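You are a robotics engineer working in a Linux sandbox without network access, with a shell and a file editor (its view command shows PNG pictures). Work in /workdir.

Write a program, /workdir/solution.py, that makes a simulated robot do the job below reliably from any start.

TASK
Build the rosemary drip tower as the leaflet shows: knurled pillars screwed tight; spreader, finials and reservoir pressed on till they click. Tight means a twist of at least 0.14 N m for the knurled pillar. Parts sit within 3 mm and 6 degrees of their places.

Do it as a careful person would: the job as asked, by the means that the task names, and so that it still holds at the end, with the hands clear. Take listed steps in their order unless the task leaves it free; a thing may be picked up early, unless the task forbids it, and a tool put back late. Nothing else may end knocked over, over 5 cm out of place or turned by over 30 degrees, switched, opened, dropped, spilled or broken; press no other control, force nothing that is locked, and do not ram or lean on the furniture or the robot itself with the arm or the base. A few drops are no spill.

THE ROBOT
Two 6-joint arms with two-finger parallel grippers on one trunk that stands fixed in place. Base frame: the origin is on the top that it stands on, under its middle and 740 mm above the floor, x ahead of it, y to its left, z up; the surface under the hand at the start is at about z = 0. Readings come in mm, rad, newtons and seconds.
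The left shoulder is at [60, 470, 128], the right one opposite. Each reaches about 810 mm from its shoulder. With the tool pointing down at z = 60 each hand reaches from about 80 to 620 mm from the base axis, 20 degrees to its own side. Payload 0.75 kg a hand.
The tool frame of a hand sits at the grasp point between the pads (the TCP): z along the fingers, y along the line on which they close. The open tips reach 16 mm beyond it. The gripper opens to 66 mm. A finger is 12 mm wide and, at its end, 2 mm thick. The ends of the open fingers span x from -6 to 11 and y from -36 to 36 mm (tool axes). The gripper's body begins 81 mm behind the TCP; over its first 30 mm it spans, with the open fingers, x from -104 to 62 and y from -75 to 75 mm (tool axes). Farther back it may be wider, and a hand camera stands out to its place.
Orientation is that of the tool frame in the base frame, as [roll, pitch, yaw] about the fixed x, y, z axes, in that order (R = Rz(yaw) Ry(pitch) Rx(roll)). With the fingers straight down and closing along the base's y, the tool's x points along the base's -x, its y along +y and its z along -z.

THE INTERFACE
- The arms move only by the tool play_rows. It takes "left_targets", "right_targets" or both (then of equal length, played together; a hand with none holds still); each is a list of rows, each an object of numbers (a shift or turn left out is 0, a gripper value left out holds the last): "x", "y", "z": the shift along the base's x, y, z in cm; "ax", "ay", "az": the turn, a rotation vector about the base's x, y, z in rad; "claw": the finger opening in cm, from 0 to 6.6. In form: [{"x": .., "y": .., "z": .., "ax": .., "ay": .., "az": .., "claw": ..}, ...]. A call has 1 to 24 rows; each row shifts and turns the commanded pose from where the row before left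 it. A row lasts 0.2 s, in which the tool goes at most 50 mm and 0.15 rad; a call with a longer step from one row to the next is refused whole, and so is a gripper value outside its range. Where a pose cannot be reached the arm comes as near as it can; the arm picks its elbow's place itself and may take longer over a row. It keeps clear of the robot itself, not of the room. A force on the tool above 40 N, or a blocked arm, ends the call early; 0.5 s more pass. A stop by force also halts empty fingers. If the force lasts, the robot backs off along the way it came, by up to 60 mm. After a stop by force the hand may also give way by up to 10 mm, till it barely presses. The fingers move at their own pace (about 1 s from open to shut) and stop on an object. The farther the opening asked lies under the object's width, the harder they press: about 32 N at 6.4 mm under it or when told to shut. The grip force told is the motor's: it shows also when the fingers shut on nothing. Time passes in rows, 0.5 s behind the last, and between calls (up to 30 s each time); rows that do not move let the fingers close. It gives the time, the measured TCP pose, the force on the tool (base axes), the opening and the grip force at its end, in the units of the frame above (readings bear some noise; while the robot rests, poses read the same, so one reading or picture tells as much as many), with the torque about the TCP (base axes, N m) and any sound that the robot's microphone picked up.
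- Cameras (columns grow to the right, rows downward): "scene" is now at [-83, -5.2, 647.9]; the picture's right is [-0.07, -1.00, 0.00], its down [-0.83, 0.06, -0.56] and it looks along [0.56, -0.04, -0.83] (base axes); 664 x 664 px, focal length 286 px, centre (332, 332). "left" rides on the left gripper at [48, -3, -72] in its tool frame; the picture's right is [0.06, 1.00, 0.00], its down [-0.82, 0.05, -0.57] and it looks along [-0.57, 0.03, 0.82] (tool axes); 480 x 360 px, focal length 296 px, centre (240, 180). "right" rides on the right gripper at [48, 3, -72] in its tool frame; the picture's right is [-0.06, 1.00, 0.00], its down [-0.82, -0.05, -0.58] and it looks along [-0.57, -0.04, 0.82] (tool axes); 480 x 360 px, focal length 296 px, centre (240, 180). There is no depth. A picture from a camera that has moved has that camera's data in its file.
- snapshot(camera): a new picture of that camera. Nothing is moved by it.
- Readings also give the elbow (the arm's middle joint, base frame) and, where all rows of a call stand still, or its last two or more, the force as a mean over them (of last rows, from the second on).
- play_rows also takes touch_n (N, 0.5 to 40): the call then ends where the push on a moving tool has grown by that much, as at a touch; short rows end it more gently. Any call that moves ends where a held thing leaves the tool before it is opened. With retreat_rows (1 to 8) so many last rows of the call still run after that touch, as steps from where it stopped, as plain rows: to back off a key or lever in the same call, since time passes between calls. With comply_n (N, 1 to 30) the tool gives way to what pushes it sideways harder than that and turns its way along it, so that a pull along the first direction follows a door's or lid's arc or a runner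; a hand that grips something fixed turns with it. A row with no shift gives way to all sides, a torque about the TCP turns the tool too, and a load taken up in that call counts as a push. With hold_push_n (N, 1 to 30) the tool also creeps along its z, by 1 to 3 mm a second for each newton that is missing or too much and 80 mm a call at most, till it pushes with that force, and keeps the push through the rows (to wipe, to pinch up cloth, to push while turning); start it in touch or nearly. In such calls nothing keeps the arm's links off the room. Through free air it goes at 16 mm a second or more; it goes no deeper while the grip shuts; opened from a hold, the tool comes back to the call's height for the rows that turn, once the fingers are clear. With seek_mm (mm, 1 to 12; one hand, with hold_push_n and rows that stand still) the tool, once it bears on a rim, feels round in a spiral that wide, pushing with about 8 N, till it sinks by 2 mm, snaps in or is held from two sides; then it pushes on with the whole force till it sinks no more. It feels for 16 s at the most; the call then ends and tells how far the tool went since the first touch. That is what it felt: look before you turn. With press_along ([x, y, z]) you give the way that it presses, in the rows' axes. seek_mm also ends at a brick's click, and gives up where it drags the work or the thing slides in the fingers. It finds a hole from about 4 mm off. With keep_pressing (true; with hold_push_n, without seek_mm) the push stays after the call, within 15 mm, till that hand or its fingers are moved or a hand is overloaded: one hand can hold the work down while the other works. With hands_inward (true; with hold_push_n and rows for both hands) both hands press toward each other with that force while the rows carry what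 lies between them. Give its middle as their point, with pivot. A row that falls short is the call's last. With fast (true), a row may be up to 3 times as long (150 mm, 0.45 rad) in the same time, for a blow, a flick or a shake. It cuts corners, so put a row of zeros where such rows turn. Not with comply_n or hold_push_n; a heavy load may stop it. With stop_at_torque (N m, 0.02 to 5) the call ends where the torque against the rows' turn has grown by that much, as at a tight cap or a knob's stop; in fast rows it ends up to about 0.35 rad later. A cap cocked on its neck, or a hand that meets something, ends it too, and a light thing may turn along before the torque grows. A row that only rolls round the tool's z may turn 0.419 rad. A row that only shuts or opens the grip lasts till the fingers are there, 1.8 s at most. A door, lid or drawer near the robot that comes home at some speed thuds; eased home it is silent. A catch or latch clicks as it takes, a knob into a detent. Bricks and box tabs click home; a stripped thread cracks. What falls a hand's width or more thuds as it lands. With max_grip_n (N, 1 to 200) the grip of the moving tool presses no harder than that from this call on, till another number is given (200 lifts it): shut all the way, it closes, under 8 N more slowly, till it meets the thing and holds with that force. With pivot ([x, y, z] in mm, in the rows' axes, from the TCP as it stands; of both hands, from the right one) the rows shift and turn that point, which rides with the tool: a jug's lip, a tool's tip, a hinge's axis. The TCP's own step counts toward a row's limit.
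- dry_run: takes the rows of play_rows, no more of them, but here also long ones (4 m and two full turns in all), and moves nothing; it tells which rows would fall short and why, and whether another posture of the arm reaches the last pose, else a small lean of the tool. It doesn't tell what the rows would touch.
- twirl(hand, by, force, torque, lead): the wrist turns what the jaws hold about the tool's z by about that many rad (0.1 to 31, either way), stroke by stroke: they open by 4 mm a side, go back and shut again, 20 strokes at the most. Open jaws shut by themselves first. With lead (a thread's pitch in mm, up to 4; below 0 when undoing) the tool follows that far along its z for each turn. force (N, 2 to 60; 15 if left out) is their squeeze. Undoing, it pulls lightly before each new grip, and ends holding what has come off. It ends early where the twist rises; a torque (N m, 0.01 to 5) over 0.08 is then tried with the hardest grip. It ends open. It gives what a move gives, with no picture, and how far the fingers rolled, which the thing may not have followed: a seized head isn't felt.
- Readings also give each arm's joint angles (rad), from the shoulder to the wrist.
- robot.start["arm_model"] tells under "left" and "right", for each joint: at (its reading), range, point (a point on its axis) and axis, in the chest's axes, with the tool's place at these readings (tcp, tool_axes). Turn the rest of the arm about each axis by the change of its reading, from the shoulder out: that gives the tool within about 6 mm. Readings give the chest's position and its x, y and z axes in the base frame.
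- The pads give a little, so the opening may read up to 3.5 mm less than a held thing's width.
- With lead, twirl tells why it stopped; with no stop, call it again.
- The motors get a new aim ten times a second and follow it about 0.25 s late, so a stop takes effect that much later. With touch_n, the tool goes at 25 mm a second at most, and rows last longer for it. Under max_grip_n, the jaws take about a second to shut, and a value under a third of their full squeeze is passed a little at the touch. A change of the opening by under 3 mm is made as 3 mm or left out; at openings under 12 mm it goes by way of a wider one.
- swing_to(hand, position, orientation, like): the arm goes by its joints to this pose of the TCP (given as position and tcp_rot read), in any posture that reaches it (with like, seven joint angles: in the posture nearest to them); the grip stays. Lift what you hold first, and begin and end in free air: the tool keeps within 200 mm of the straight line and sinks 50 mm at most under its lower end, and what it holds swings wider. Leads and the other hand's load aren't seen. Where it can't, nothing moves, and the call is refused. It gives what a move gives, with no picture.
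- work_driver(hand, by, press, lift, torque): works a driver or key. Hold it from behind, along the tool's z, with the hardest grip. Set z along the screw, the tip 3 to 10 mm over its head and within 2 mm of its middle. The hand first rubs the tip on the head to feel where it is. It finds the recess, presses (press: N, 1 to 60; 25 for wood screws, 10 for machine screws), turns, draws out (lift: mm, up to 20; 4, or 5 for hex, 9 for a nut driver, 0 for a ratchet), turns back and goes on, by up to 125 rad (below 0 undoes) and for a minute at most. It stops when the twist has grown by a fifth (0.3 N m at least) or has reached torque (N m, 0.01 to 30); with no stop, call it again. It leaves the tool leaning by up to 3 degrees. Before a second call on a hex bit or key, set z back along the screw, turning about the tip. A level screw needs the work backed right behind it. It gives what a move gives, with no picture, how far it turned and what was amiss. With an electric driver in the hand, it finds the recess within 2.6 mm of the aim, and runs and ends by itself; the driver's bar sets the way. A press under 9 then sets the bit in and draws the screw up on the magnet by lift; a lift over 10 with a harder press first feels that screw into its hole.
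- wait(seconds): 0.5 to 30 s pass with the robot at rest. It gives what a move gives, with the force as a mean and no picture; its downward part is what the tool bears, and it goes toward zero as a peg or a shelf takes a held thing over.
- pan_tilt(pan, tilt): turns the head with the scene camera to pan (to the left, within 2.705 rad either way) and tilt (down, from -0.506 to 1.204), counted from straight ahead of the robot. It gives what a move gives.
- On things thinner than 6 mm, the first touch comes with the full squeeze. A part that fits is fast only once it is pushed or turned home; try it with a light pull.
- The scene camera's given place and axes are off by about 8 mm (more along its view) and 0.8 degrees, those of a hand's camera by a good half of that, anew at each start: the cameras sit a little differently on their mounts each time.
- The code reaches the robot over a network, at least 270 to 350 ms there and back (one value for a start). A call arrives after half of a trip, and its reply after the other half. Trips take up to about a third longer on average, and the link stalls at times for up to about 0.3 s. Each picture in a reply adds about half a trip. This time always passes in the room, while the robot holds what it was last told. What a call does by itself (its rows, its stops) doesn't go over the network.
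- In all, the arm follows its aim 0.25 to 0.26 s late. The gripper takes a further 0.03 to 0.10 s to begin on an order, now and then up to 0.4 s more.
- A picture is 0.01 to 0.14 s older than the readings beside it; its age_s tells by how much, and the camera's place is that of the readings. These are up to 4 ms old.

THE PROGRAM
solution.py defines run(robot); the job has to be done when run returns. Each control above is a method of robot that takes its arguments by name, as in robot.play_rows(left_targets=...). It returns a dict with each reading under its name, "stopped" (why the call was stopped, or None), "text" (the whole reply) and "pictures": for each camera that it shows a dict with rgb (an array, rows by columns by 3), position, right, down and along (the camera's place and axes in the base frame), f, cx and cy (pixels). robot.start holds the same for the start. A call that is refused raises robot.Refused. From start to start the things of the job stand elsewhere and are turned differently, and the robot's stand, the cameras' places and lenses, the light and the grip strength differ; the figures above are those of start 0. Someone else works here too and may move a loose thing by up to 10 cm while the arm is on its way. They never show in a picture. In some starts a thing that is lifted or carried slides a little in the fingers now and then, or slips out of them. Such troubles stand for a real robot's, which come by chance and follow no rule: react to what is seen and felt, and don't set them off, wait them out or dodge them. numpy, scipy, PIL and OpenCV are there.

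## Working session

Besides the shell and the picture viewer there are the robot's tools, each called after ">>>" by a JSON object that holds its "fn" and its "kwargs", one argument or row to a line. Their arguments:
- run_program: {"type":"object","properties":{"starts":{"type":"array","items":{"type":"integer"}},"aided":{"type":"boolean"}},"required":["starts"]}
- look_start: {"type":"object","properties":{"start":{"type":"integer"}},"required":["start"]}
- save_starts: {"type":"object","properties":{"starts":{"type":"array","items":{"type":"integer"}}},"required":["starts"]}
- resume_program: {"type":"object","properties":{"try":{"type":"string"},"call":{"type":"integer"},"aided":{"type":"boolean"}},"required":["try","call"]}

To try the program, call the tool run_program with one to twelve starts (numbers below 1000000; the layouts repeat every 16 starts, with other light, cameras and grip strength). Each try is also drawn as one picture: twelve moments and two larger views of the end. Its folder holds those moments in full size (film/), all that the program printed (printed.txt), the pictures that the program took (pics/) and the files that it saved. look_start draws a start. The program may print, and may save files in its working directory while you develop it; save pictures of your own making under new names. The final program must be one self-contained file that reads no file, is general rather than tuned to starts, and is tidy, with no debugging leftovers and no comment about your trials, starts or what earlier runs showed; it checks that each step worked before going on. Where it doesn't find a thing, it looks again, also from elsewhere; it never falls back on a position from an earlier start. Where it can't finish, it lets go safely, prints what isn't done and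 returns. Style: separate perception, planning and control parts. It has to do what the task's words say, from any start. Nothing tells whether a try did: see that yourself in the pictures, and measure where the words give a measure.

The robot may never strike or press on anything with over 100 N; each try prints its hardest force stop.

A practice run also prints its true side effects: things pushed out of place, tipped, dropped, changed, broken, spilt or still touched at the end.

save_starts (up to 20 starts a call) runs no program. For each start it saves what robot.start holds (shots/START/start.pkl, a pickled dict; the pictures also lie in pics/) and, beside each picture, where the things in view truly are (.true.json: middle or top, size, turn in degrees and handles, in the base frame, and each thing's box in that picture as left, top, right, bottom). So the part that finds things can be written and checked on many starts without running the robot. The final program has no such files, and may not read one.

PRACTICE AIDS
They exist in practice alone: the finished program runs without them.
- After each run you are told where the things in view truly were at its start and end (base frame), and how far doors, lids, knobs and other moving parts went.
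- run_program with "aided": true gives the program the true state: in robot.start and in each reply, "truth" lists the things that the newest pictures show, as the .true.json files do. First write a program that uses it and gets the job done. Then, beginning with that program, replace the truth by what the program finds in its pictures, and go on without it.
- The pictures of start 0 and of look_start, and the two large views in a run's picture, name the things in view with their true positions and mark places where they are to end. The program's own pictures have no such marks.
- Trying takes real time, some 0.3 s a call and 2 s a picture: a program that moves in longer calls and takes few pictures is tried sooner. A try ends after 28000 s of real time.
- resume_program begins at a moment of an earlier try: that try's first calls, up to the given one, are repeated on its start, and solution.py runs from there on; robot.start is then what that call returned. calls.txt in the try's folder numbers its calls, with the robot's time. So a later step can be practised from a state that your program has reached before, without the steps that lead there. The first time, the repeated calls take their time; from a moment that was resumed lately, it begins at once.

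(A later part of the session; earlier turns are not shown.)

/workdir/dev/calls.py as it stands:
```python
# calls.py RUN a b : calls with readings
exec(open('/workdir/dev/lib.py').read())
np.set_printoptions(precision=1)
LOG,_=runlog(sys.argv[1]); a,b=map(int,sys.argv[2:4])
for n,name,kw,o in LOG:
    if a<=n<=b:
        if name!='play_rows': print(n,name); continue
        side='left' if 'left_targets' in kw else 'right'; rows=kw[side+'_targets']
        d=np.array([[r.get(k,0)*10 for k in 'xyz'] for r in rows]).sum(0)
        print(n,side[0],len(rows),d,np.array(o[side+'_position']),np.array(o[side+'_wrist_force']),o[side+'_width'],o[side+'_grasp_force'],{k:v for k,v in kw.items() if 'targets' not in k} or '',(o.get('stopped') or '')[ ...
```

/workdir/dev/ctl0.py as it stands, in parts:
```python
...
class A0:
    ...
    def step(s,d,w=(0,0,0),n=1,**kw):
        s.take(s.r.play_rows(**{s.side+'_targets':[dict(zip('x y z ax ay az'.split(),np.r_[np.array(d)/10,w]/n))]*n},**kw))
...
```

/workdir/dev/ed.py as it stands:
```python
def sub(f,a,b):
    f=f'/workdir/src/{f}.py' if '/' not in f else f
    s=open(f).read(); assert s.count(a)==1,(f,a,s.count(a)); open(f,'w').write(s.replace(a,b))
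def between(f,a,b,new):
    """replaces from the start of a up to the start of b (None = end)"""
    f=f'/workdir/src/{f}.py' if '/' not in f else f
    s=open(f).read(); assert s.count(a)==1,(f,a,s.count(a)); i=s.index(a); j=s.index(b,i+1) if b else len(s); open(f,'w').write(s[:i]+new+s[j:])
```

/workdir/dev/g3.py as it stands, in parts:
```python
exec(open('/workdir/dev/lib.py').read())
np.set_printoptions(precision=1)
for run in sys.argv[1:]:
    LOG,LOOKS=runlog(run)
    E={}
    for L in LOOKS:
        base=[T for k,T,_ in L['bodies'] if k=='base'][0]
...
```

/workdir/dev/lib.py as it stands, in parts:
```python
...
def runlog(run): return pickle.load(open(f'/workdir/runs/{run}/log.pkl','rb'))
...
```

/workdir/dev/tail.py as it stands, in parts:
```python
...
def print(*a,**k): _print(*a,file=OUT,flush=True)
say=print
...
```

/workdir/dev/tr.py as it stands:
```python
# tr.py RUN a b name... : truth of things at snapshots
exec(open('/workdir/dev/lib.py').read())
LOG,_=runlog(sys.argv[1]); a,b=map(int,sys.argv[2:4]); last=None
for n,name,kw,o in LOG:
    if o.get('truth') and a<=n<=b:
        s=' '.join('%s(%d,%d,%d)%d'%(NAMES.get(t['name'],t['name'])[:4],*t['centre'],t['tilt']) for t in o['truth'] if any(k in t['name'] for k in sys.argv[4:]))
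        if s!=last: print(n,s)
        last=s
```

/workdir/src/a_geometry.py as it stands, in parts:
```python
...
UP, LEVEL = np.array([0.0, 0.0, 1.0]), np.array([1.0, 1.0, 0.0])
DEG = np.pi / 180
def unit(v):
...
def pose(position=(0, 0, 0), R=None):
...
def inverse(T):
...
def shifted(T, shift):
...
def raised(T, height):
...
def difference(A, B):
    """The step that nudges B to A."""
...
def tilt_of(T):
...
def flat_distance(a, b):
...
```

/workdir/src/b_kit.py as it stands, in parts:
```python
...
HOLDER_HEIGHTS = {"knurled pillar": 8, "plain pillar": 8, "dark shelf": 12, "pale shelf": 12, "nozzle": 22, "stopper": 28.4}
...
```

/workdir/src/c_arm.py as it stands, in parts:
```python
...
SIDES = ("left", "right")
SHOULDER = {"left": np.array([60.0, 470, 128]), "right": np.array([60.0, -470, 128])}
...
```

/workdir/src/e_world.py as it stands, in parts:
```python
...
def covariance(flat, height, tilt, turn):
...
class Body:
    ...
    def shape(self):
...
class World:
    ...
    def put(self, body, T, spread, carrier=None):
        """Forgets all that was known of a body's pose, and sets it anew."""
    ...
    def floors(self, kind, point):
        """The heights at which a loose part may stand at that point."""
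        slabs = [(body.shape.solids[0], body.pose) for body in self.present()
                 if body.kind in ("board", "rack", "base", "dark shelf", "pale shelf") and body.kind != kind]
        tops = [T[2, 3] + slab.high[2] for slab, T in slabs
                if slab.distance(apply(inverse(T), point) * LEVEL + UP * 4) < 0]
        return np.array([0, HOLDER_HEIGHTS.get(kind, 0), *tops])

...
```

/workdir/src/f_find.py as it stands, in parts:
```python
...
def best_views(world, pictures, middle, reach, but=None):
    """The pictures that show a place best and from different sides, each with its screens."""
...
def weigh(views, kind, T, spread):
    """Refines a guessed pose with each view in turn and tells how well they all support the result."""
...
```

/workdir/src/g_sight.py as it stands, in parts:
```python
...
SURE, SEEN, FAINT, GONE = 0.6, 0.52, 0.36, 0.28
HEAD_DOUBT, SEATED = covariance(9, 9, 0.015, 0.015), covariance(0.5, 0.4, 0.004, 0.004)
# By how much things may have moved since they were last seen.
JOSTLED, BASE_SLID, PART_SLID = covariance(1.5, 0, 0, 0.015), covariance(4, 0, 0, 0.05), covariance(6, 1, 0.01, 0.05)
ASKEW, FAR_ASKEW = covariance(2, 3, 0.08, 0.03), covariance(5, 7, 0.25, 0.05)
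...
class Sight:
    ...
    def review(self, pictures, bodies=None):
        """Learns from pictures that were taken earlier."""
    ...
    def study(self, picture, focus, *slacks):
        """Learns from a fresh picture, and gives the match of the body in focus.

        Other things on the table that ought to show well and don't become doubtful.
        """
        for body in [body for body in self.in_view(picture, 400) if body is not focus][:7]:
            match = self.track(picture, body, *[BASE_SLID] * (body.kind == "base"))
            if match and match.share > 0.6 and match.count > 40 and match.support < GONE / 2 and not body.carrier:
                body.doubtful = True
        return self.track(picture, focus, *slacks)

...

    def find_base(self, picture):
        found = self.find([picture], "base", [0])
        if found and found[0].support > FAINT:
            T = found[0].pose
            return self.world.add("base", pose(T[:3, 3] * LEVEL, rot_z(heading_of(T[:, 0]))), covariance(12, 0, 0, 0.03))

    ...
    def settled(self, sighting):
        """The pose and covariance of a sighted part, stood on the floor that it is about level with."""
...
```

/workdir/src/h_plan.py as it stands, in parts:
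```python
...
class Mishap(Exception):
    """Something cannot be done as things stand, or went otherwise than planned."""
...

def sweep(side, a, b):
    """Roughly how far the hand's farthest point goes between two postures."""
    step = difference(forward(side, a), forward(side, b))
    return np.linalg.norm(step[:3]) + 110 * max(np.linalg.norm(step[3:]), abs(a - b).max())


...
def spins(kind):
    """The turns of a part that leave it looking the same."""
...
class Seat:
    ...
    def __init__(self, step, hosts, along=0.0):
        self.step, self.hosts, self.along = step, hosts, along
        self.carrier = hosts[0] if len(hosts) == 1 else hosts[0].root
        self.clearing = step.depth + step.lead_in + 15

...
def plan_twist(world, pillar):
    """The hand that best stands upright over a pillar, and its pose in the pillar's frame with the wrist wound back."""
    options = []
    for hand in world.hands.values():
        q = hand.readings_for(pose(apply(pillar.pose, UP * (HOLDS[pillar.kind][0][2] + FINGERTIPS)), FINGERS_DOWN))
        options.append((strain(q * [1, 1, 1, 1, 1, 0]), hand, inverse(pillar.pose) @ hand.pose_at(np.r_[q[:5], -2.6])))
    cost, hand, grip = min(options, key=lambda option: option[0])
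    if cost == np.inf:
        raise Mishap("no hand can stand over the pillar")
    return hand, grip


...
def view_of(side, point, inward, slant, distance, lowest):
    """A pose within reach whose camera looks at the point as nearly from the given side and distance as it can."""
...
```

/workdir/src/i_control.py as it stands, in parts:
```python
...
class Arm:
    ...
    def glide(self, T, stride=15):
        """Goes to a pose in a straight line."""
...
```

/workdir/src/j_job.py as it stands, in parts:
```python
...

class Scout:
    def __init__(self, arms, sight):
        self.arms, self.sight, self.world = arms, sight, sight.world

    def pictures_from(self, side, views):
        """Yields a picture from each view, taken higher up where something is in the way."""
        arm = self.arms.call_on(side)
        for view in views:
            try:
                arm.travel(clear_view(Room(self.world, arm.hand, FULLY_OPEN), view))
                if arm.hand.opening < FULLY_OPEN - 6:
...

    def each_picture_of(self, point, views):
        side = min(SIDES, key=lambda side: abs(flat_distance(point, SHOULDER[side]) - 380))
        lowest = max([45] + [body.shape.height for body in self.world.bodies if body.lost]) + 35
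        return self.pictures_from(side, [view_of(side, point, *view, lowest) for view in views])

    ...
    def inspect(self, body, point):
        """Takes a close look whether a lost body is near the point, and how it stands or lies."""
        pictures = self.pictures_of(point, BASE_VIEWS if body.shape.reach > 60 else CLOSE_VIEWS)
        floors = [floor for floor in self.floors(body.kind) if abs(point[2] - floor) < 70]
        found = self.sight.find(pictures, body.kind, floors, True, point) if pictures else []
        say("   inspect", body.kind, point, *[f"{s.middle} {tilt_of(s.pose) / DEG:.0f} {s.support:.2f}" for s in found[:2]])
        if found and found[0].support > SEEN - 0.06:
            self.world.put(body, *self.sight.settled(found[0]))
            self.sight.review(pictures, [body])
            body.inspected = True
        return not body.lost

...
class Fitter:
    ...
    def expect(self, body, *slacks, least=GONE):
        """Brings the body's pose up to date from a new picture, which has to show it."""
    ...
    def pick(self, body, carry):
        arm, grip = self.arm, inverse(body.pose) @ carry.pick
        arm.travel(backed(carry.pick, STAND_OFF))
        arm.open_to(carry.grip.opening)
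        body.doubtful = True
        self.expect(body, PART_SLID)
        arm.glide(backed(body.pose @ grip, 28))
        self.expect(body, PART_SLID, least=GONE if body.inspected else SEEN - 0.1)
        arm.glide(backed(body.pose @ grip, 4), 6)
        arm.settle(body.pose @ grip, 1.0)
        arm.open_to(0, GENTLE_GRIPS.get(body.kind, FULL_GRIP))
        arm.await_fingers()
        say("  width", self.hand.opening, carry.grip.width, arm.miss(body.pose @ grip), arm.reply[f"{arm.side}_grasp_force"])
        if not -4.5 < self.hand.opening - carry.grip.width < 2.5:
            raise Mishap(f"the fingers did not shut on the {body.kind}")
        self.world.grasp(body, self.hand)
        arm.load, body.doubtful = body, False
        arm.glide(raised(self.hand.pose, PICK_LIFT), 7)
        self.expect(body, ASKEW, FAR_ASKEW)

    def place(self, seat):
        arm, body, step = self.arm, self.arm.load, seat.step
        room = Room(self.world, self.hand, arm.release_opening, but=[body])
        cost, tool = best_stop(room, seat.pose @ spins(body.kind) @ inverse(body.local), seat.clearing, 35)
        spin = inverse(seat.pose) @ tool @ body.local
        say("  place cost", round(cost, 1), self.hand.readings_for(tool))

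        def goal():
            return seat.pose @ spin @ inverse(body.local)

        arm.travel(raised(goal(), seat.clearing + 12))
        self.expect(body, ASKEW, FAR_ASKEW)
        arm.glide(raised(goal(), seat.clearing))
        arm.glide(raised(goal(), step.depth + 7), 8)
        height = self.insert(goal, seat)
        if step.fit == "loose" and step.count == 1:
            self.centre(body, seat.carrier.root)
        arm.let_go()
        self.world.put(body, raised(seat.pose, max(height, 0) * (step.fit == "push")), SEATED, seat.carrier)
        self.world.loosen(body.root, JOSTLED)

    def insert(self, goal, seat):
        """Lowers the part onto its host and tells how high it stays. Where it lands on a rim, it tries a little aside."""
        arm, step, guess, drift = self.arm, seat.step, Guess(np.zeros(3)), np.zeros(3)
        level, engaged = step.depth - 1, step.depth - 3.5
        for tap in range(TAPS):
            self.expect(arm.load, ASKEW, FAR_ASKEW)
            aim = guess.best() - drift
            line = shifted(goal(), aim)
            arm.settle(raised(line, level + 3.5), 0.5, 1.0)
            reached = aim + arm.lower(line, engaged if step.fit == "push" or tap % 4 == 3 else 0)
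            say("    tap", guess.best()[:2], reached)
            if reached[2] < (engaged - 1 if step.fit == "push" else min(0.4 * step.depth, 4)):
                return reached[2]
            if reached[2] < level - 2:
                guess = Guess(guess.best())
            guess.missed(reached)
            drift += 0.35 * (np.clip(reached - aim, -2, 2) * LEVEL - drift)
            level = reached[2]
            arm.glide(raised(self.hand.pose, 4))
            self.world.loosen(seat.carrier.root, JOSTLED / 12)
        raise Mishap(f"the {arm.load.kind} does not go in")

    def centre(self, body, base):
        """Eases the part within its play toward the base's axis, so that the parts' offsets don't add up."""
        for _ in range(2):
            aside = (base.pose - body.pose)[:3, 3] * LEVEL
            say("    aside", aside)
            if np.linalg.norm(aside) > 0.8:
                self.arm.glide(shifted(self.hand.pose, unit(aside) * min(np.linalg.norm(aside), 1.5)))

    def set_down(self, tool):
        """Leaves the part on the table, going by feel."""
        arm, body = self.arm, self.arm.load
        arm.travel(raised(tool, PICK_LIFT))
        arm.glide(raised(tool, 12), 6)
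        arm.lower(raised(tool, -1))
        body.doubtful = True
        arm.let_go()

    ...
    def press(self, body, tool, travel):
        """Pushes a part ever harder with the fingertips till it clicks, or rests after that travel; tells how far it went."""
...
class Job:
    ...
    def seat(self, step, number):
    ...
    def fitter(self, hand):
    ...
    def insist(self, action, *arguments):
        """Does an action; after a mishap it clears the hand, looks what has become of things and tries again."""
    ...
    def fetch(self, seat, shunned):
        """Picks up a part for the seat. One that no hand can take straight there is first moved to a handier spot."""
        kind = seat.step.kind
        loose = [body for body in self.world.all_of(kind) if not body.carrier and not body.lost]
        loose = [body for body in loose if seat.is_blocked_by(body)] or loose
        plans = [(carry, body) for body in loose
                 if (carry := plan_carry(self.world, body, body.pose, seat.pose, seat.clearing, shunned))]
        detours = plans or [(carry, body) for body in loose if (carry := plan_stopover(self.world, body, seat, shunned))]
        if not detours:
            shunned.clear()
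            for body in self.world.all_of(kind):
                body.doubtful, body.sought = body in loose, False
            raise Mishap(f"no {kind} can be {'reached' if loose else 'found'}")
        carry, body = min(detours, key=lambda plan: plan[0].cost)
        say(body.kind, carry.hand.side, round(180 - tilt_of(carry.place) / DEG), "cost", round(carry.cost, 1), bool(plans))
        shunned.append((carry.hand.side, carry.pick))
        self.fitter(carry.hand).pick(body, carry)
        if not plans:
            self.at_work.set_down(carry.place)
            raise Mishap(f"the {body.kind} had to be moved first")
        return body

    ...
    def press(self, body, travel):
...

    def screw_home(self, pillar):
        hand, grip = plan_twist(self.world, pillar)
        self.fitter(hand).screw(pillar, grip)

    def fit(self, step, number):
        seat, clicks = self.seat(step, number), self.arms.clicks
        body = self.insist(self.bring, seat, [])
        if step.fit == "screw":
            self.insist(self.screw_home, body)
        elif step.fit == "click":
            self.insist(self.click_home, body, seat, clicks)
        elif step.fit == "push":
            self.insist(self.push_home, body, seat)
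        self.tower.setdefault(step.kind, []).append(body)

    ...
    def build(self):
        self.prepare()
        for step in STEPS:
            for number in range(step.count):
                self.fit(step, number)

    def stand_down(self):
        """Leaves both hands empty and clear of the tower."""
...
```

```bash
cd /workdir && awk '/^== ring/,/^== res/' runs/026_start31/out.txt | cut -c1-200 | tr -s ' ' | head -9; grep -h "cost" runs/02[46]_start*/out.txt | grep -v place | awk '$(NF-1)>12' | sort | cut -c1-50 | paste -sd'|'; cat dev/x*.py | head -30
```

```text
== ring 0 call 914 cpu 35
Trying again: no ring can be reached.
 inspect ring [311.7 304.5 4.3] [310. 292.9 11.4] 0 0.87 [310.5 293. 10.1] 0 0.87
ring left 12 cost 13.2 True
 look 928 0.80/1.00 err [ 3.1 0.2 -0.1] tilt 0/0 z 8.0 
 look 930 0.77/0.98 err [ 3.1 0.2 -0.1] tilt 0/0 z 8.0 
 width 29.5 31.9 [ 0.8 0.7 -0.9] 3.5
 look 936 0.80/0.81 err [ 3.5 -0.5 -0.6] tilt 3/0 z 42.0 
 place cost 6.2 [-1.2 0.5 0.9 -0. 1.6 0.1]
finial left 12 cost 12.8 True|finial left 12 cost 12.9 True|finial left 12 cost 13.2 True|finial left 15 cost 12.9 True|finial left 15 cost 13.5 True|finial left 24 cost 12.2 True|finial left 33 cost 13.0 True|finial left 33 cost 13.0 True|finial left 33 cost 14.0 True|finial right 24 cost 14.2 True|knurled pillar left 50 cost 15.4 True|ring left 12 cost 13.2 True|ring left 24 cost 12.8 True|ring left 24 cost 14.1 True|ring left 33 cost 12.8 True|spreader left 12 cost 12.1 True|spreader right 0 cost 15.9 True|stopper right 12 cost 13.1 True|stopper right 12 cost 13.1 True|stopper right 12 cost 13.2 True|stopper right 12 cost 13.2 True|stopper right 12 cost 13.5 True|stopper right 24 cost 13.4 True|stopper right 24 cost 13.5 True|stopper right 24 cost 13.5 True|stopper right 24 cost 13.6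 True
def rest_shoulder(arm,T,limit):
    h=arm.hand; q=h.readings_for(T); lag=q[1]-h.q[1]
    if abs(lag)<limit:
        J=jacobian(h.frames_at(q),apply(T,PINCH)); W=np.array([1,1,1,20,20,20.])[:,None]*J
        q[[0,2,3,4,5]]+=np.linalg.lstsq(W[:,[0,2,3,4,5]],W[:,1]*lag,rcond=None)[0]; q[1]=h.q[1]
    return q
def experiment(job):
    for side,p,sl in (('left',(290,-20,230),12),('left',(190,60,170),0),('right',(240,-30,300),24),('right',(300,-250,150),24)):
        arm=job.arms.call_on(side); h=arm.hand; T=pose(p,hand_axes(bearing(side,np.array(p)),sl*DEG))
        for limit in (0,.004,.008):
            S=[];Lw=[];P=[];TI=[]
            for rep in range(2):
                arm.travel(raised(T,45)); arm.glide(raised(T,28)); G=raised(T,22)
                for k in range(6):
                    arm.follow([rest_shoulder(arm,G,limit)]); S.append(arm.miss(G))
                for k in range(12):
                    z=arm.height_above(T); q=rest_shoulder(arm,raised(T,z-2),limit); arm.play([ahead(q,q-h.q)]); Lw.append(arm.miss(T)[:2]); P.append(z-arm.height_above(T)); TI.append(np.linalg.norm(difference(T,h.pose)[3:5]))
            S=np.array(S).reshape(2,6,3)[:,1:].reshape(-1,3); rms=lambda a:np.sqrt(np.mean(np.square(a)))
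            _print(side,p,limit,'settle lat %.2f z %.2f | lower lat %.2f prog %.2f+-%.2f tilt %.1f mrad'%(rms(np.hypot(*S[:,:2].T)),rms(S[:,2]),rms(np.hypot(*np.array(Lw).T)),np.mean(P),np.std(P),1000*rms(TI)))
```

```bash
cd /workdir/dev && PYTHONPATH=. python3 - <<'EOF'
from ed import *
sub('e_world','''        return np.array([0, HOLDER_HEIGHTS.get(kind, 0), *tops])''','''        return np.array([HOLDER_HEIGHTS.get(kind, np.inf), *(tops or [0])])''')
sub('g_sight','''covariance(0.5, 0.4, 0.004, 0.004)''','''covariance(0.7, 0.4, 0.004, 0.004)''')
sub('g_sight','''    def find_base(self, picture):''','''    def lean_of(self, pictures, body):
        views = best_views(self.world, pictures, body.middle, body.shape.reach, body)
        sighting = weigh(views, body.kind, body.pose, ASKEW)
        say("  lean", len(views), round(sighting.support, 2), sighting.pose[:2, 2] / DEG, difference(sighting.pose, body.pose)[:3], [t["tilt"] for t in self.robot.last.get("truth") or [] if "stopper" in t["name"]])
        return tilt_of(sighting.pose)

    def find_base(self, picture):''')
sub('j_job','''

class Scout:''','''SIDE_VIEWS = [(-45 * DEG, 22 * DEG, 150), (0, 30 * DEG, 150), (45 * DEG, 22 * DEG, 150)]
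TOWER_VIEWS = [(0, 15 * DEG, 300), (35 * DEG, 15 * DEG, 300)]


class Scout:''')
between('j_job','    def each_picture_of(','    def sweep(','''    def side_for(self, point):
        return min(SIDES, key=lambda side: abs(flat_distance(point, SHOULDER[side]) - 380))

    def pictures_of(self, point, views):
        side = self.side_for(point)
        lowest = max([45] + [body.shape.height for body in self.world.bodies if body.lost]) + 35
        pictures = list(self.pictures_from(side, [view_of(side, point, *view, lowest) for view in views]))
        self.sight.review(pictures)
        return pictures

    def glance_at_tower(self, side, base):
        """Sees where the tower stands now, for its base doesn't show from above the parts on it."""
        for picture in self.pictures_from(side, [view_of(side, base.middle + 25 * UP, *view, 120) for view in TOWER_VIEWS]):
            match = self.sight.study(picture, base, BASE_SLID)
            if match and match.support > FAINT:
                return
            base.doubtful = bool(match and match.share > 0.5)

''')
sub('j_job','''            self.world.put(body, *self.sight.settled(found[0]))
''','''            T, spread = self.sight.settled(found[0])
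            self.world.put(body, min(T @ spins(body.kind), key=lambda T: -T[:3, 0] @ body.pose[:3, 0]), spread)
''')
sub('j_job','''        self.expect(body, ASKEW, FAR_ASKEW)
        arm.glide(raised(goal(), seat.clearing))''','''        self.expect(body, ASKEW, FAR_ASKEW)
        arm.glide(raised(goal(), seat.clearing))''')
sub('j_job','''        if step.fit == "loose" and step.count == 1:''','''        if step.count == 1:''')
sub('j_job','''            if reached[2] < (engaged - 1 if step.fit == "push" else min(0.4 * step.depth, 4)):''','''            if reached[2] < (engaged - 1 if step.fit == "push" else min(1.8 + tap / 3, 0.4 * step.depth, 4)):''')
between('j_job','''        for _ in range(2):
            aside''','    def set_down','''        for _ in range(3):
            aside = (base.pose - body.pose)[:3, 3] * LEVEL
            say("    aside", aside[:2])
            if np.linalg.norm(aside) < 0.5:
                break
            self.arm.glide(shifted(self.hand.pose, unit(aside) * min(np.linalg.norm(aside), 1.5)))

''')
sub('j_job','''        self.fitter(carry.hand).pick(body, carry)
''','''        self.scout.glance_at_tower(carry.hand.side, seat.carrier.root)
        self.fitter(carry.hand).pick(body, carry)
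''')
EOF
cd ..; cat > dev/g5.py <<'EOF'
# support of tower bodies in the looks made while a part is held over the tower
exec(open('/workdir/dev/lib.py').read())
R={}
for run in sys.argv[1:]:
    LOG,LOOKS=runlog(run)
    for L in LOOKS:
        base=[T for k,T,_ in L['bodies'] if k=='base'][0]; k,T,_=L['bodies'][L['focus']]
        if flat_distance(T[:3,3],base[:3,3])<75 and T[2,3]>22:
            s=[m[0] for i,m in L['seen'] if m and i!=L['focus'] and m[2]>=20 and flat_distance(L['bodies'][i][1][:3,3],base[:3,3])<75]
            R.setdefault(k,[]).append(max(s,default=0))
for k,v in R.items(): print(k,len(v),np.sort(v)[:5])
EOF
python3 dev/g5.py 026_start{28,29,30,31,32,34} 024_start{1,3,5,6}
```

```text
saucer 20 [0.59 0.6  0.6  0.65 0.66]
beaker 30 [0.68 0.7  0.7  0.71 0.74]
knurled pillar 109 [0. 0. 0. 0. 0.]
dark shelf 32 [0.46 0.55 0.6  0.61 0.61]
chamber 76 [0.   0.   0.   0.56 0.6 ]
filter 32 [0.51 0.72 0.74 0.74 0.75]
basket 40 [0.   0.   0.71 0.72 0.72]
spreader 41 [0.74 0.76 0.76 0.77 0.8 ]
plain pillar 60 [0. 0. 0. 0. 0.]
pale shelf 32 [0. 0. 0. 0. 0.]
finial 80 [0. 0. 0. 0. 0.]
nozzle 30 [0.43 0.43 0.44 0.46 0.47]
ring 30 [0.56 0.57 0.58 0.59 0.6 ]
reservoir 40 [0. 0. 0. 0. 0.]
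lid 30 [0.41 0.54 0.6  0.6  0.6 ]
stopper 43 [0.67 0.69 0.71 0.72 0.72]
```

```bash
cd /workdir && grep -h "place cost inf" runs/0{19,2}*/out.txt | wc -l; grep -h "place cost" runs/02*/out.txt | awk '{print $3}' | sort -n | tail -3; cd dev && PYTHONPATH=. python3 - <<'EOF'
from ed import *
sub('j_job','''        self.scout.glance_at_tower(carry.hand.side, seat.carrier.root)
''','')
sub('j_job','''                return
            base.doubtful = bool(match and match.share > 0.5)
''','''                break
''')
sub('j_job','''        body = self.insist(self.bring, seat, [])
''','''        self.insist(self.scout.glance_at_tower, self.at_work.arm.side, seat.base)
        body = self.insist(self.bring, seat, [])
''')
sub('h_plan','''        self.step, self.hosts, self.along = step, hosts, along
        self.carrier = hosts[0] if len(hosts) == 1 else hosts[0].root
''','''        self.step, self.hosts, self.along, self.base = step, hosts, along, hosts[0].root
        self.carrier = hosts[0] if len(hosts) == 1 else self.base
''')
s=open('/workdir/src/j_job.py').read().replace('seat.carrier.root','seat.base'); open('/workdir/src/j_job.py','w').write(s)
sub('j_job','''        spin = inverse(seat.pose) @ tool @ body.local
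''','''        if cost == np.inf:
            raise Mishap(f"the {body.kind} cannot be fitted as it is held")
        spin = inverse(seat.pose) @ tool @ body.local
''')
sub('j_job','''        self.expect(body, ASKEW, FAR_ASKEW)
        arm.glide(raised(goal(), seat.clearing))''','''        self.expect(body, ASKEW, FAR_ASKEW)
        if seat.base.doubtful:
            raise Mishap("the tower is not where it should be")
        arm.glide(raised(goal(), seat.clearing))''')
sub('g_sight','''            if match and match.share > 0.6 and match.count > 40 and match.support < GONE / 2 and not body.carrier:
''','''            if match and match.count > (40 if match.share > 0.6 else 90) and match.support < GONE / 2 and not body.carrier:
''')
sub('j_job','''    def screw_home(self, pillar):''','''    def straighten(self, body):
        """A short push fit may stay askew till the full push lays its head flat."""
        for _ in range(3):
            if self.sight.lean_of(self.scout.pictures_of(body.middle, SIDE_VIEWS), body) < 3 * DEG:
                return
            self.press(body, 5)
        print(f"The {body.kind} may not stand quite straight.")

    def screw_home(self, pillar):''')
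sub('j_job','''                self.fit(step, number)
''','''                self.fit(step, number)
        self.insist(self.straighten, *self.tower["stopper"])
''')
EOF
cd ..; cat > dev/g6.py <<'EOF'
exec(open('/workdir/dev/lib.py').read())
B=[]
for run in sys.argv[1:]:
    LOG,LOOKS=runlog(run)
    for L in LOOKS:
        for i,m in L['seen']:
            if m and L['bodies'][i][0]=='base': B.append((*m,L['bodies'][L['focus']][0]=='saucer' and L['bodies'][L['focus']][1][2,3]>40))
B=np.array(B); print(B[B[:,2]>90][:,0].min(), np.sort(B[B[:,2]>90][:,0])[:12], B[B[:,3]>0][:,1:3].T)
EOF
python3 dev/g6.py 026_start{28,29,30,31,32,34} 024_start{1,3,5,6}
```

```text
0
8.2
8.2
9.1
0.4273661777704318 [0.43 0.51 0.51 0.52 0.53 0.53 0.53 0.53 0.54 0.55 0.56 0.56] [[  0.34   0.45   0.42   0.39   0.31   0.3    0.39   0.41   0.43   0.47]
 [ 81.    97.    90.    82.    71.    68.    84.    90.    92.   110.  ]]
```

```bash
cd /workdir && sed -i 's/(40 if match.share > 0.6 else 90)/(40 if match.share > 0.6 else 65)/' src/g_sight.py && sed -i 's/>90/>65/g' dev/g6.py && python3 dev/g6.py 026_start{28,29,30,31,32,34} 024_start{1,3,5,6} | head -1; KEEP=0 ./mk
```

```text
0.32202426692641184 [0.32 0.38 0.38 0.43 0.49 0.51 0.51 0.52 0.53 0.53 0.53 0.53] [[  0.34   0.45   0.42   0.39   0.31   0.3    0.39   0.41   0.43   0.47]
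```

>>> {"fn": "run_program", "kwargs": {
  "starts": [33,35,36,37,38,39],
  "aided": true
}}

```text
start 33: the program ran to its end; ended at 1749 s after 1140 calls; force stops 0; side effects: none; picture: runs/027_start33/film.png
truly, at the start (base frame, mm): tower base middle [291.0, -17.0, 17.0], turned -93.0 degrees; drip saucer middle [173.0, -233.0, 7.0], turned -66.0 degrees; beaker middle [298.0, -223.0, 26.0], turned 76.0 degrees; plain pillar middle [471.0, 191.0, 58.0], turned -88.0 degrees; plain pillar middle [396.0, 188.0, 58.0], turned -88.0 degrees; dark shelf middle [404.0, -10.0, 16.0], turned -90.0 degrees; pale shelf middle [480.0, -10.0, 16.0], turned -90.0 degrees; herb chamber middle [381.0, -225.0, 31.0], turned -108.0 degrees; stem filter middle [201.0, -423.0, 35.0], turned -10.0 degrees; rosemary basket middle [81.0, 263.0, 19.0], turned -16.0 degrees; drip nozzle middle [466.0, -229.0, 46.0], turned -87.0 degrees; sealing ring middle [411.0, 150.0, 9.0], turned -178.0 degrees; reservoir lid middle [415.0, -428.0, 8.0], turned 27.0 degrees; vent stopper middle [469.0, -288.0, 41.0], turned -87.0 degrees; knurled pillar middle [465.0, 331.0, 63.0], turned -88.0 degrees; finial middle [123.0, -4.0, 11.0], turned 76.0 degrees
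truly, at the end (base frame, mm): tower base middle [291.0, -17.0, 17.0], turned -93.0 degrees; drip saucer middle [291.0, -16.0, 27.0], turned -66.0 degrees; beaker middle [291.0, -17.0, 51.0], turned 91.0 degrees; plain pillar middle [294.0, 51.0, 166.0], turned -117.0 degrees; plain pillar middle [288.0, -85.0, 166.0], turned -119.0 degrees; dark shelf middle [291.0, -17.0, 112.0], turned -93.0 degrees; pale shelf middle [291.0, -17.0, 202.0], turned -93.0 degrees; herb chamber middle [292.0, -18.0, 115.0], turned -80.0 degrees; stem filter middle [292.0, -18.0, 132.0], turned -103.0 degrees; rosemary basket middle [292.0, -18.0, 139.0], turned -77.0 degrees; drip nozzle middle [291.0, -18.0, 212.0], turned -57.0 degrees; sealing ring middle [291.0, -18.0, 220.0], turned -147.0 degrees; reservoir lid middle [291.0, -18.0, 280.0], turned 42.0 degrees; vent stopper middle [290.0, -18.0, 288.0], turned -56.0 degrees; knurled pillar middle [287.0, -85.0, 75.0], turned -147.0 degrees; finial middle [288.0, -85.0, 217.0], turned 16.0 degrees
cpu 44 calls 1140 The tower is built.

start 35: the program ran to its end; ended at 1652 s after 1159 calls; force stops 0; side effects: none; picture: runs/027_start35/film.png
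truly, at the start (base frame, mm): tower base middle [224.0, -36.0, 17.0], turned -89.0 degrees; drip saucer middle [127.0, -221.0, 7.0], turned 85.0 degrees; beaker middle [246.0, -512.0, 26.0], turned -5.0 degrees; plain pillar middle [370.0, 105.0, 58.0], turned -90.0 degrees; plain pillar middle [295.0, 105.0, 58.0], turned -90.0 degrees; dark shelf middle [350.0, -77.0, 16.0], turned -86.0 degrees; pale shelf middle [426.0, -72.0, 16.0], turned -86.0 degrees; herb chamber middle [225.0, -227.0, 31.0], turned 80.0 degrees; stem filter middle [41.0, -178.0, 35.0], turned -50.0 degrees; rosemary basket middle [68.0, 163.0, 19.0], turned -176.0 degrees; drip nozzle middle [336.0, -307.0, 46.0], turned -77.0 degrees; sealing ring middle [345.0, 312.0, 4.0], turned -65.0 degrees; reservoir lid middle [468.0, -356.0, 8.0], turned -50.0 degrees; vent stopper middle [350.0, -365.0, 41.0], turned -77.0 degrees; knurled pillar middle [370.0, 245.0, 63.0], turned -90.0 degrees; finial middle [216.0, 161.0, 19.0], turned 179.0 degrees
truly, at the end (base frame, mm): tower base middle [224.0, -37.0, 17.0], turned -89.0 degrees; drip saucer middle [224.0, -38.0, 27.0], turned 115.0 degrees; beaker middle [225.0, -37.0, 51.0], turned 70.0 degrees; plain pillar middle [223.0, 31.0, 166.0], turned -119.0 degrees; plain pillar middle [225.0, -106.0, 166.0], turned -120.0 degrees; dark shelf middle [224.0, -38.0, 112.0], turned -89.0 degrees; pale shelf middle [224.0, -38.0, 202.0], turned -89.0 degrees; herb chamber middle [225.0, -39.0, 115.0], turned 110.0 degrees; stem filter middle [224.0, -38.0, 132.0], turned -64.0 degrees; rosemary basket middle [224.0, -39.0, 139.0], turned -162.0 degrees; drip nozzle middle [223.0, -39.0, 212.0], turned -46.0 degrees; reservoir lid middle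 [224.0, -38.0, 280.0], turned 10.0 degrees; vent stopper middle [224.0, -39.0, 288.0], turned -18.0 degrees; knurled pillar middle [225.0, -105.0, 75.0], turned -146.0 degrees; finial middle [223.0, 31.0, 217.0], turned 179.0 degrees; knurled pillar middle [223.0, 31.0, 75.0], turned -116.0 degrees
cpu 46 calls 1159 The tower is built.

start 36: the program ran to its end; ended at 1795 s after 1202 calls; force stops 0; side effects: none; picture: runs/027_start36/film.png
truly, at the start (base frame, mm): tower base middle [269.0, 11.0, 17.0], turned -98.0 degrees; drip saucer middle [227.0, -187.0, 7.0], turned 77.0 degrees; beaker middle [281.0, -371.0, 26.0], turned 177.0 degrees; plain pillar middle [420.0, 205.0, 58.0], turned -90.0 degrees; plain pillar middle [345.0, 205.0, 58.0], turned -90.0 degrees; dark shelf middle [393.0, 46.0, 16.0], turned -86.0 degrees; pale shelf middle [469.0, 51.0, 16.0], turned -86.0 degrees; herb chamber middle [349.0, -202.0, 31.0], turned -3.0 degrees; stem filter middle [536.0, -349.0, 35.0], turned 63.0 degrees; rosemary basket middle [506.0, 381.0, 19.0], turned 144.0 degrees; drip nozzle middle [434.0, -189.0, 46.0], turned -96.0 degrees; sealing ring middle [473.0, 191.0, 4.0], turned -34.0 degrees; reservoir lid middle [561.0, -252.0, 8.0], turned 31.0 degrees; vent stopper middle [428.0, -248.0, 41.0], turned -96.0 degrees; knurled pillar middle [420.0, 345.0, 63.0], turned -90.0 degrees; finial middle [174.0, 158.0, 11.0], turned 76.0 degrees
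truly, at the end (base frame, mm): tower base middle [268.0, 12.0, 17.0], turned -98.0 degrees; drip saucer middle [269.0, 12.0, 27.0], turned 76.0 degrees; beaker middle [269.0, 11.0, 51.0], turned -152.0 degrees; plain pillar middle [277.0, 79.0, 166.0], turned -120.0 degrees; plain pillar middle [259.0, -56.0, 166.0], turned -135.0 degrees; dark shelf middle [268.0, 11.0, 112.0], turned -97.0 degrees; pale shelf middle [268.0, 10.0, 202.0], turned -98.0 degrees; herb chamber middle [268.0, 11.0, 115.0], turned 29.0 degrees; rosemary basket middle [268.0, 11.0, 139.0], turned 102.0 degrees; drip nozzle middle [268.0, 10.0, 212.0], turned -67.0 degrees; sealing ring middle [268.0, 10.0, 220.0], turned -59.0 degrees; reservoir lid middle [268.0, 9.0, 280.0], turned 77.0 degrees; vent stopper middle [267.0, 9.0, 288.0], turned -50.0 degrees; knurled pillar middle [259.0, -56.0, 75.0], turned -134.0 degrees; finial middle [277.0, 79.0, 217.0], turned 90.0 degrees; knurled pillar middle [277.0, 79.0, 75.0], turned -134.0 degrees
cpu 45 calls 1202 The tower is built.

start 37: the program ran to its end; ended at 1675 s after 1168 calls; force stops 0; side effects: none; picture: runs/027_start37/film.png
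truly, at the start (base frame, mm): tower base middle [176.0, -37.0, 17.0], turned -87.0 degrees; drip saucer middle [141.0, -223.0, 7.0], turned -1.0 degrees; beaker middle [72.0, -335.0, 26.0], turned 166.0 degrees; plain pillar middle [370.0, 105.0, 58.0], turned -90.0 degrees; plain pillar middle [295.0, 105.0, 58.0], turned -90.0 degrees; dark shelf middle [333.0, -54.0, 16.0], turned -90.0 degrees; pale shelf middle [409.0, -54.0, 16.0], turned -90.0 degrees; herb chamber middle [533.0, -337.0, 31.0], turned 98.0 degrees; stem filter middle [312.0, -375.0, 35.0], turned 85.0 degrees; rosemary basket middle [207.0, 197.0, 27.0], turned -96.0 degrees; drip nozzle middle [384.0, -280.0, 46.0], turned -86.0 degrees; sealing ring middle [455.0, 191.0, 4.0], turned 158.0 degrees; reservoir lid middle [181.0, -324.0, 8.0], turned 132.0 degrees; vent stopper middle [388.0, -340.0, 41.0], turned -86.0 degrees; knurled pillar middle [370.0, 245.0, 63.0], turned -90.0 degrees; finial middle [34.0, 107.0, 11.0], turned 0.0 degrees
truly, at the end (base frame, mm): tower base middle [176.0, -37.0, 17.0], turned -87.0 degrees; drip saucer middle [176.0, -36.0, 27.0], turned -2.0 degrees; beaker middle [175.0, -35.0, 51.0], turned -180.0 degrees; plain pillar middle [172.0, 31.0, 166.0], turned -120.0 degrees; plain pillar middle [180.0, -105.0, 166.0], turned -74.0 degrees; dark shelf middle [176.0, -37.0, 112.0], turned -87.0 degrees; pale shelf middle [176.0, -37.0, 202.0], turned -86.0 degrees; herb chamber middle [176.0, -38.0, 115.0], turned 144.0 degrees; stem filter middle [176.0, -38.0, 132.0], turned 133.0 degrees; rosemary basket middle [177.0, -37.0, 139.0], turned -126.0 degrees; drip nozzle middle [175.0, -36.0, 212.0], turned -41.0 degrees; reservoir lid middle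 [175.0, -37.0, 280.0], turned 58.0 degrees; vent stopper middle [176.0, -37.0, 288.0], turned -26.0 degrees; knurled pillar middle [180.0, -105.0, 75.0], turned -120.0 degrees; finial middle [180.0, -105.0, 217.0], turned 76.0 degrees; knurled pillar middle [172.0, 31.0, 75.0], turned -134.0 degrees
cpu 41 calls 1168 The tower is built.

start 38: the program ran to its end; ended at 1780 s after 1239 calls; force stops 0; side effects: none; picture: runs/027_start38/film.png
truly, at the start (base frame, mm): tower base middle [280.0, 2.0, 17.0], turned -88.0 degrees; drip saucer middle [238.0, -232.0, 7.0], turned 62.0 degrees; beaker middle [349.0, -198.0, 26.0], turned 66.0 degrees; plain pillar middle [420.0, 155.0, 58.0], turned -90.0 degrees; plain pillar middle [345.0, 155.0, 58.0], turned -90.0 degrees; dark shelf middle [392.0, 11.0, 16.0], turned -90.0 degrees; pale shelf middle [468.0, 11.0, 16.0], turned -90.0 degrees; herb chamber middle [241.0, -148.0, 31.0], turned -6.0 degrees; stem filter middle [87.0, -176.0, 35.0], turned -163.0 degrees; rosemary basket middle [512.0, 312.0, 19.0], turned 50.0 degrees; drip nozzle middle [444.0, -230.0, 46.0], turned -92.0 degrees; sealing ring middle [364.0, 360.0, 4.0], turned -117.0 degrees; reservoir lid middle [363.0, -381.0, 8.0], turned 168.0 degrees; vent stopper middle [441.0, -290.0, 41.0], turned -92.0 degrees; knurled pillar middle [420.0, 295.0, 63.0], turned -90.0 degrees; finial middle [481.0, 181.0, 11.0], turned -141.0 degrees
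truly, at the end (base frame, mm): tower base middle [279.0, 2.0, 17.0], turned -88.0 degrees; drip saucer middle [279.0, 3.0, 27.0], turned 75.0 degrees; beaker middle [280.0, 3.0, 51.0], turned 81.0 degrees; plain pillar middle [277.0, 70.0, 166.0], turned -105.0 degrees; plain pillar middle [281.0, -66.0, 166.0], turned -104.0 degrees; dark shelf middle [279.0, 1.0, 112.0], turned -88.0 degrees; pale shelf middle [279.0, 2.0, 202.0], turned -88.0 degrees; herb chamber middle [279.0, 1.0, 115.0], turned 25.0 degrees; rosemary basket middle [279.0, 1.0, 139.0], turned 20.0 degrees; drip nozzle middle [279.0, 3.0, 212.0], turned -62.0 degrees; sealing ring middle [278.0, 3.0, 220.0], turned -99.0 degrees; reservoir lid middle [278.0, 3.0, 280.0], turned -119.0 degrees; vent stopper middle [278.0, 4.0, 288.0], turned -63.0 degrees; knurled pillar middle [281.0, -66.0, 75.0], turned -134.0 degrees; finial middle [281.0, -66.0, 217.0], turned 143.0 degrees; knurled pillar middle [277.0, 70.0, 75.0], turned -123.0 degrees
cpu 44 calls 1239 The tower is built.

start 39: the program ran to its end; ended at 1771 s after 1227 calls; force stops 0; side effects: none; picture: runs/027_start39/film.png
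truly, at the start (base frame, mm): tower base middle [189.0, 57.0, 17.0], turned 83.0 degrees; drip saucer middle [152.0, -115.0, 7.0], turned 81.0 degrees; beaker middle [70.0, -170.0, 26.0], turned 89.0 degrees; plain pillar middle [370.0, 205.0, 58.0], turned -90.0 degrees; plain pillar middle [295.0, 205.0, 58.0], turned -90.0 degrees; dark shelf middle [327.0, 66.0, 16.0], turned -98.0 degrees; pale shelf middle [402.0, 57.0, 16.0], turned -98.0 degrees; herb chamber middle [292.0, -228.0, 31.0], turned 100.0 degrees; stem filter middle [493.0, -280.0, 35.0], turned -154.0 degrees; rosemary basket middle [230.0, 317.0, 27.0], turned -68.0 degrees; drip nozzle middle [405.0, -198.0, 46.0], turned -94.0 degrees; sealing ring middle [461.0, 288.0, 4.0], turned 0.0 degrees; reservoir lid middle [102.0, -300.0, 8.0], turned 139.0 degrees; vent stopper middle [401.0, -258.0, 41.0], turned -94.0 degrees; knurled pillar middle [370.0, 345.0, 63.0], turned -90.0 degrees; finial middle [239.0, 396.0, 9.0], turned -4.0 degrees
truly, at the end (base frame, mm): tower base middle [189.0, 58.0, 17.0], turned 83.0 degrees; drip saucer middle [188.0, 57.0, 27.0], turned 93.0 degrees; beaker middle [187.0, 56.0, 51.0], turned 75.0 degrees; plain pillar middle [197.0, 125.0, 166.0], turned -120.0 degrees; plain pillar middle [181.0, -10.0, 166.0], turned -119.0 degrees; dark shelf middle [188.0, 57.0, 112.0], turned -97.0 degrees; pale shelf middle [188.0, 57.0, 202.0], turned -97.0 degrees; herb chamber middle [189.0, 57.0, 115.0], turned 144.0 degrees; rosemary basket middle [188.0, 57.0, 139.0], turned -129.0 degrees; drip nozzle middle [187.0, 57.0, 212.0], turned -63.0 degrees; sealing ring middle [186.0, 57.0, 220.0], turned 0.0 degrees; reservoir lid middle [187.0, 57.0,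 280.0], turned 19.0 degrees; vent stopper middle [186.0, 56.0, 288.0], turned -92.0 degrees; knurled pillar middle [197.0, 125.0, 75.0], turned -150.0 degrees; finial middle [197.0, 125.0, 217.0], turned -86.0 degrees; knurled pillar middle [181.0, -10.0, 75.0], turned -120.0 degrees
cpu 48 calls 1227 The tower is built.
```

```bash
cd /workdir; python3 dev/sum.py 027_start{33,35,36,37,38,39} | sed -E 's/[a-z ]{4}@[0-9]+ t1( s(19|20)\/5| p(9|1[0-9]|21))?; //g; s/END.*(stop)/\1/; s/.The tower is built..,?//g'; grep -h "lean" runs/027*/out.txt | tr -s ' '; for r in 36 39; do echo "## $r"; awk '/^== pale/,0' runs/027_start$r/out.txt | awk '/^==/{k=$2} /^    tap/{t=$0; pl=l; as=""} /^    aside/{as=as substr($0,10)} /^    look/{l=$0} /  seated/{split(pl,b,"err"); split(l,a,"err"); if (k!="finial") print k, "|", substr(b[2],1,18), "|", as, "|", substr(a[2],1,18), "|", $0}' | tr -s ' '; done; python3 dev/g3.py 027_start{36,39} | cut -c1-150
```

```text
## 027_start33
  pre: inspect ring   20 0.87 [420.3 15 | inspect filter   0 0.69 [ 
  stop@1066 t1 p21 [ 'stop[-1 -1]', ]
## 027_start35
  pre: inspect dark shelf   0 0.79 [350 | inspect stopper   0 0.78 [
  stop@1078 t1 p30 [ 'stop[ 0 -2]', ]
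## 027_start36
  pre: inspect filter   0 0.61 [ 
  bask@504 t1 p33; plai@671 t2; ring@953 t1 ['the ring is not where it should be.']; stop@1128 t1 p12 [ 'stop[-1 -3]', ]
## 027_start37
  pre: A view is left out: there is no room for the camera. | A view is left out: there is no room for the camera.
  filt@436 t4; stop@1101 t1 p12 [ 'stop[0 0]', ]
## 027_start38
  pre: inspect stopper   0 0.76 [ | inspect finial   0 0.80 [194.5 2
  dark@360 t3; cham@435 t2; stop@1118 t1 p33 [ 'stop[-1  2]', ]
## 027_start39
  pre: A view is left out: there is no room for the camera. | inspect finial   90 0.82 [236.4  | inspect filter   0 0.64 [ 
  fini@854 t2 p9 ["row 5 (row 5: the arm would meet the robot's body; short by ", "row 4 (row 4: the arm would meet the robot's body; short by "]; stop@1145 t1 p9 [ 'stop[-3 -2]', ]
 lean 3 0.78 [ 0.6 -0.2] [ 0.2 0.5 -0.7] [0]
 lean 3 0.78 [ 1.8 -1.5] [-0.2 0.7 -0.6] [0]
 lean 3 0.75 [-1.1 0.2] [ 0.3 -0.1 -0.4] [0]
 lean 2 0.8 [0. 0.9] [ 0.1 0.4 -0.6] [0]
 lean 3 0.75 [-1.7 3.9] [ 0.5 -1.2 -0.4] [7]
 lean 3 0.76 [ 1.3 -0.5] [-0.1 -0.4 -0.7] [0]
 lean 3 0.79 [ 1.1 -0.3] [ 0.1 -1. -0.8] [0]
## 36
pale | [-0.3 0.8 0.3] | [-0.1 0.2] | [0.1 1.6 0.6] til | seated [-0.1 -0.3 -0. ] 0.0
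nozzle | [ 0.7 1.6 -0.3] | [0.1 0.4] | [0.5 1.2 0.4] til | seated [ 0.5 -0.3 -0.2] 0.1
ring | [ 1.1 -0. -0.6] | [-1.1 2.1] [0.1 1.2] [0.2 0.3] | [0.2 1.4 0.3] til | seated [-0.4 0.7 -0.3] 0.1
reservoir | | [0.1 1.2] [-0.1 0.6] [0. 0.6] | | seated [ 0.1 0.1 -0. ] 0.1
lid | [ 1.2 1.5 -0.9] | [0.4 1.7] [0.8 1.6] [0.9 1.2] | [ 0.9 1. -0.4] | seated [-0. -0.2 -0.2] 0.2
stopper | [ 0.6 1.5 -0.2] | [-0.2 1.9] [0.2 2.2] [0.2 1.7] | [ 1. 1.7 -0.4] | seated [ 0.2 -0.3 1.5] 0.1
## 39
pale | [0.1 0.9 0.4] til | [-0.6 -0.1] [0. 0.] | [-0.2 1.2 0.5] | seated [-0.2 -0. -0.1] 0.0
nozzle | [0.6 0.8 0. ] til | [-0.5 -0. ] | [1.1 0.9 0.2] til | seated [ 0.2 -0.1 -0.2] 0.0
ring | [0.3 0.8 0.2] til | [-0.5 1.4] [-0.2 0.9] [0.3 0.5] | [0.8 1.1 0.4] til | seated [-0.3 0.4 -0.1] 0.1
reservoir | | [-1.2 0.4] [-1.3 -0.6] [-1.3 -0.7] | | seated [-0.1 -0.1 -0.1] 0.1
lid | [ 1.4 1.5 -0.4] | [-0.6 -0.4] [-0.5 -0.1] [-0.5 -0.1] | [ 1.3 1. -0.5] | seated [-0.1 -0.1 -0.1] 0.2
stopper | [0.3 1.8 0.5] til | [1. 0.8] [ 0.4 -0. ] | [0.7 1.4 0.2] til | seated [-0.3 -0.6 0.2] 0.1
027_start36 table[ 0.1 -0.2] low[-0.3  0.5] base[-0.3 -0.1] base late[-0.4 -0.4] mid[0.1 0.3] top l[-0.   0.4] top r[-0.1  0.7] base seen late ['-', '
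027_start39 table[0. 0.] low[-0.1 -0.1] base[-0.4 -0.9] base late[-0.5 -1.1] mid[-0.3 -0.6] top l[ 0.1 -0.2] top r[ 0.2 -0. ] base seen late ['-', '-'
```

```bash
cd /workdir && awk '/^== stop/,0' runs/027_start38/out.txt | awk '/seated/,0' | cut -c1-200 | tr -s ' '; python3 dev/calls.py 027_start38 1182 1200 | cut -c1-100; python3 dev/tr.py 027_start38 1150 1239 "vent stopper" | cut -c1-200
```

```text
 seated [0.5 0.5 1.7] 0.1
 press with left 24
 look 1164 0.81/0.84 err [-0.1 0.7 -0. ] tilt 0/1 z 278.0 pal65 lid88
 lower 0.7,-0.6,2.5/-2 0.3,1.2,4.4/-0 -0.2,1.4,3.7/0 -0.1,1.2,3.9/1 0.4,-0.2,2.1/1 -0.2,1.2,1.7/2 -0.5,1.2,1.8/3 -0.1,0.1,1.8/4 -0.0,0.7,1.4/4 0.3,1.0,1.0/4 0.2,1.1,1.0/4 -0.0,1.0,1.0/4 -0.5,1.3,
 press 6 [-1.3 1.3 -1.1] [-1.4, -0.3, 9.3] 1.7
 press 9 [-2.2 1.7 -1.3] [-5.1, 10.6, 4.2] 1.7
 press 12 [-1.7 1.3 -1.5] [-3.6, 8.1, 10.3] 1.7
 lean 3 0.75 [-1.7 3.9] [ 0.5 -1.2 -0.4] [7]
 press with left 24
 look 1197 0.77/0.85 err [-0.7 1.3 -0.1] tilt 0/7 z 275.0 pal57 lid83 fin26
 lower 1.3,-1.3,6.0/-2 0.4,-1.1,5.6/-1 -0.1,-0.6,5.4/-1 -0.6,-0.2,5.4/0 -0.3,-0.9,5.5/1 0.1,-0.7,5.4/2 -0.1,-0.6,5.3/2 -0.4,-0.7,5.3/3 -0.5,-0.5,5.3/4 -0.4,-0.7,5.3/4 -0.3,-1.2,4.6/4 -0.3,-1.2,4.
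 press 6 [-2.3 0.1 -0.9] [-3.8, 9.7, 3.4] 5
 press 9 [-2.6 0.3 -0.9] [-1.8, 3.1, 11.4] 5
 press 12 [-2. 0.1 -1. ] [-4.0, 10.0, 10.1] 5
 press 15 [-1.2 0.6 -1.2] [-6.4, 14.9, 9.9] 5
 press 18 [-0.2 0.6 -1.1] [-2.5, 6.3, 19.2] 5
 press 21 [-1. 1.7 -1.2] [-5.4, 11.0, 18.9] 5
 press 24 [-1. 1.6 -1.2] [-9.1, 21.8, 12.6] 5
 press 27 [-1. 1.4 -1.3] [-11.1, 24.8, 15.1] 5
 press 30 [-0.8 1.1 -1.3] [-11.2, 27.6, 16.3] 5
 press 33 [-0.9 1.4 -1.4] [-9.9, 21.1, 25.8] 5
 lean 3 0.76 [ 1.3 -0.5] [-0.1 -0.4 -0.7] [0]
The tower is built.
END base[0 0] sauc[0 1] beak[1 1] shel[ 0 -1] shel[0 0] cham[ 0 -1] filt[ 0 -1] bask[ 0 -1] nozz[0 1] ring[-1 1] lid[-1 1] stop[-1 2]
The tower is built.
1182 l 1 [ 0.1  0.  -0. ] [282.3   1.7 318.6] [-4.1 12.6 -1.4] 6.2 0.0   
1183 l 1 [0.7 0.2 0.1] [282.2   1.7 318.7] [-1.9  3.9  4.2] 6.2 0.1   
1184 l 3 [-0.3  2.2 -2.6] [281.8   2.7 318.2] [-1.4 -0.3  9.3] 6.2 0.1   
1185 l 2 [ 0.4 -0.8 -5.5] [281.    3.1 318. ] [-5.1 10.6  4.2] 6.2 0.0   
1186 l 2 [ 1.1 -1.  -5.1] [281.5   2.7 317.8] [-3.6  8.1 10.3] 6.2 0.0   
1187 l 3 [-2.3  4.6 28.1] [281.5   2.9 318. ] [  8.3 -19.9  14.7] 6.2 0.1   
1188 l 3 [ 2.6 -2.  18.9] [282.1   3.4 340.5] [ -7.5  18.6 -15.3] 6.2 0.0   
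1189 l 1 [0 0 0] [282.3   3.1 340.3] [ -7.3  17.4 -13.2] 65.5 0.1 {'max_grip_n': 200}  
1190 l 10 [-49.3  18.6 -12.2] [235.4  18.9 322.7] [  5.4 -22.7  12.6] 65.5 0.1   
1191 snapshot
1192 l 9 [ 27.1  33.1 -10.6] [263.7  52.1 314.5] [  6.2 -15.2   7.9] 65.5 0.1   
1193 snapshot
1194 l 9 [42.7 -2.9  1.1] [303.7  54.2 320.3] [-10.9  14.5 -13.6] 65.5 0.0   
1195 snapshot
1196 l 11 [-23.4 -50.3  24.5] [280.7   2.3 344.4] [-3.   4.7 -2.5] 65.5 0.0   
1197 snapshot
1198 l 1 [0 0 0] [280.7   2.4 344.6] [ -8.   18.6 -15.4] 5.9 0.1 {'max_grip_n': 200}  
1199 l 3 [  0.9   2.1 -15.8] [282.7   0.5 319.9] [  9.3 -23.7  13.5] 5.9 0.1   
1200 l 1 [ 0.5 -1.5  0.2] [282.7   1.2 322.4] [-4.8  9.7 -9.9] 5.9 0.0   
1161 stop(280,1,290)1
1191 stop(280,1,289)7
1233 stop(278,4,288)0
```

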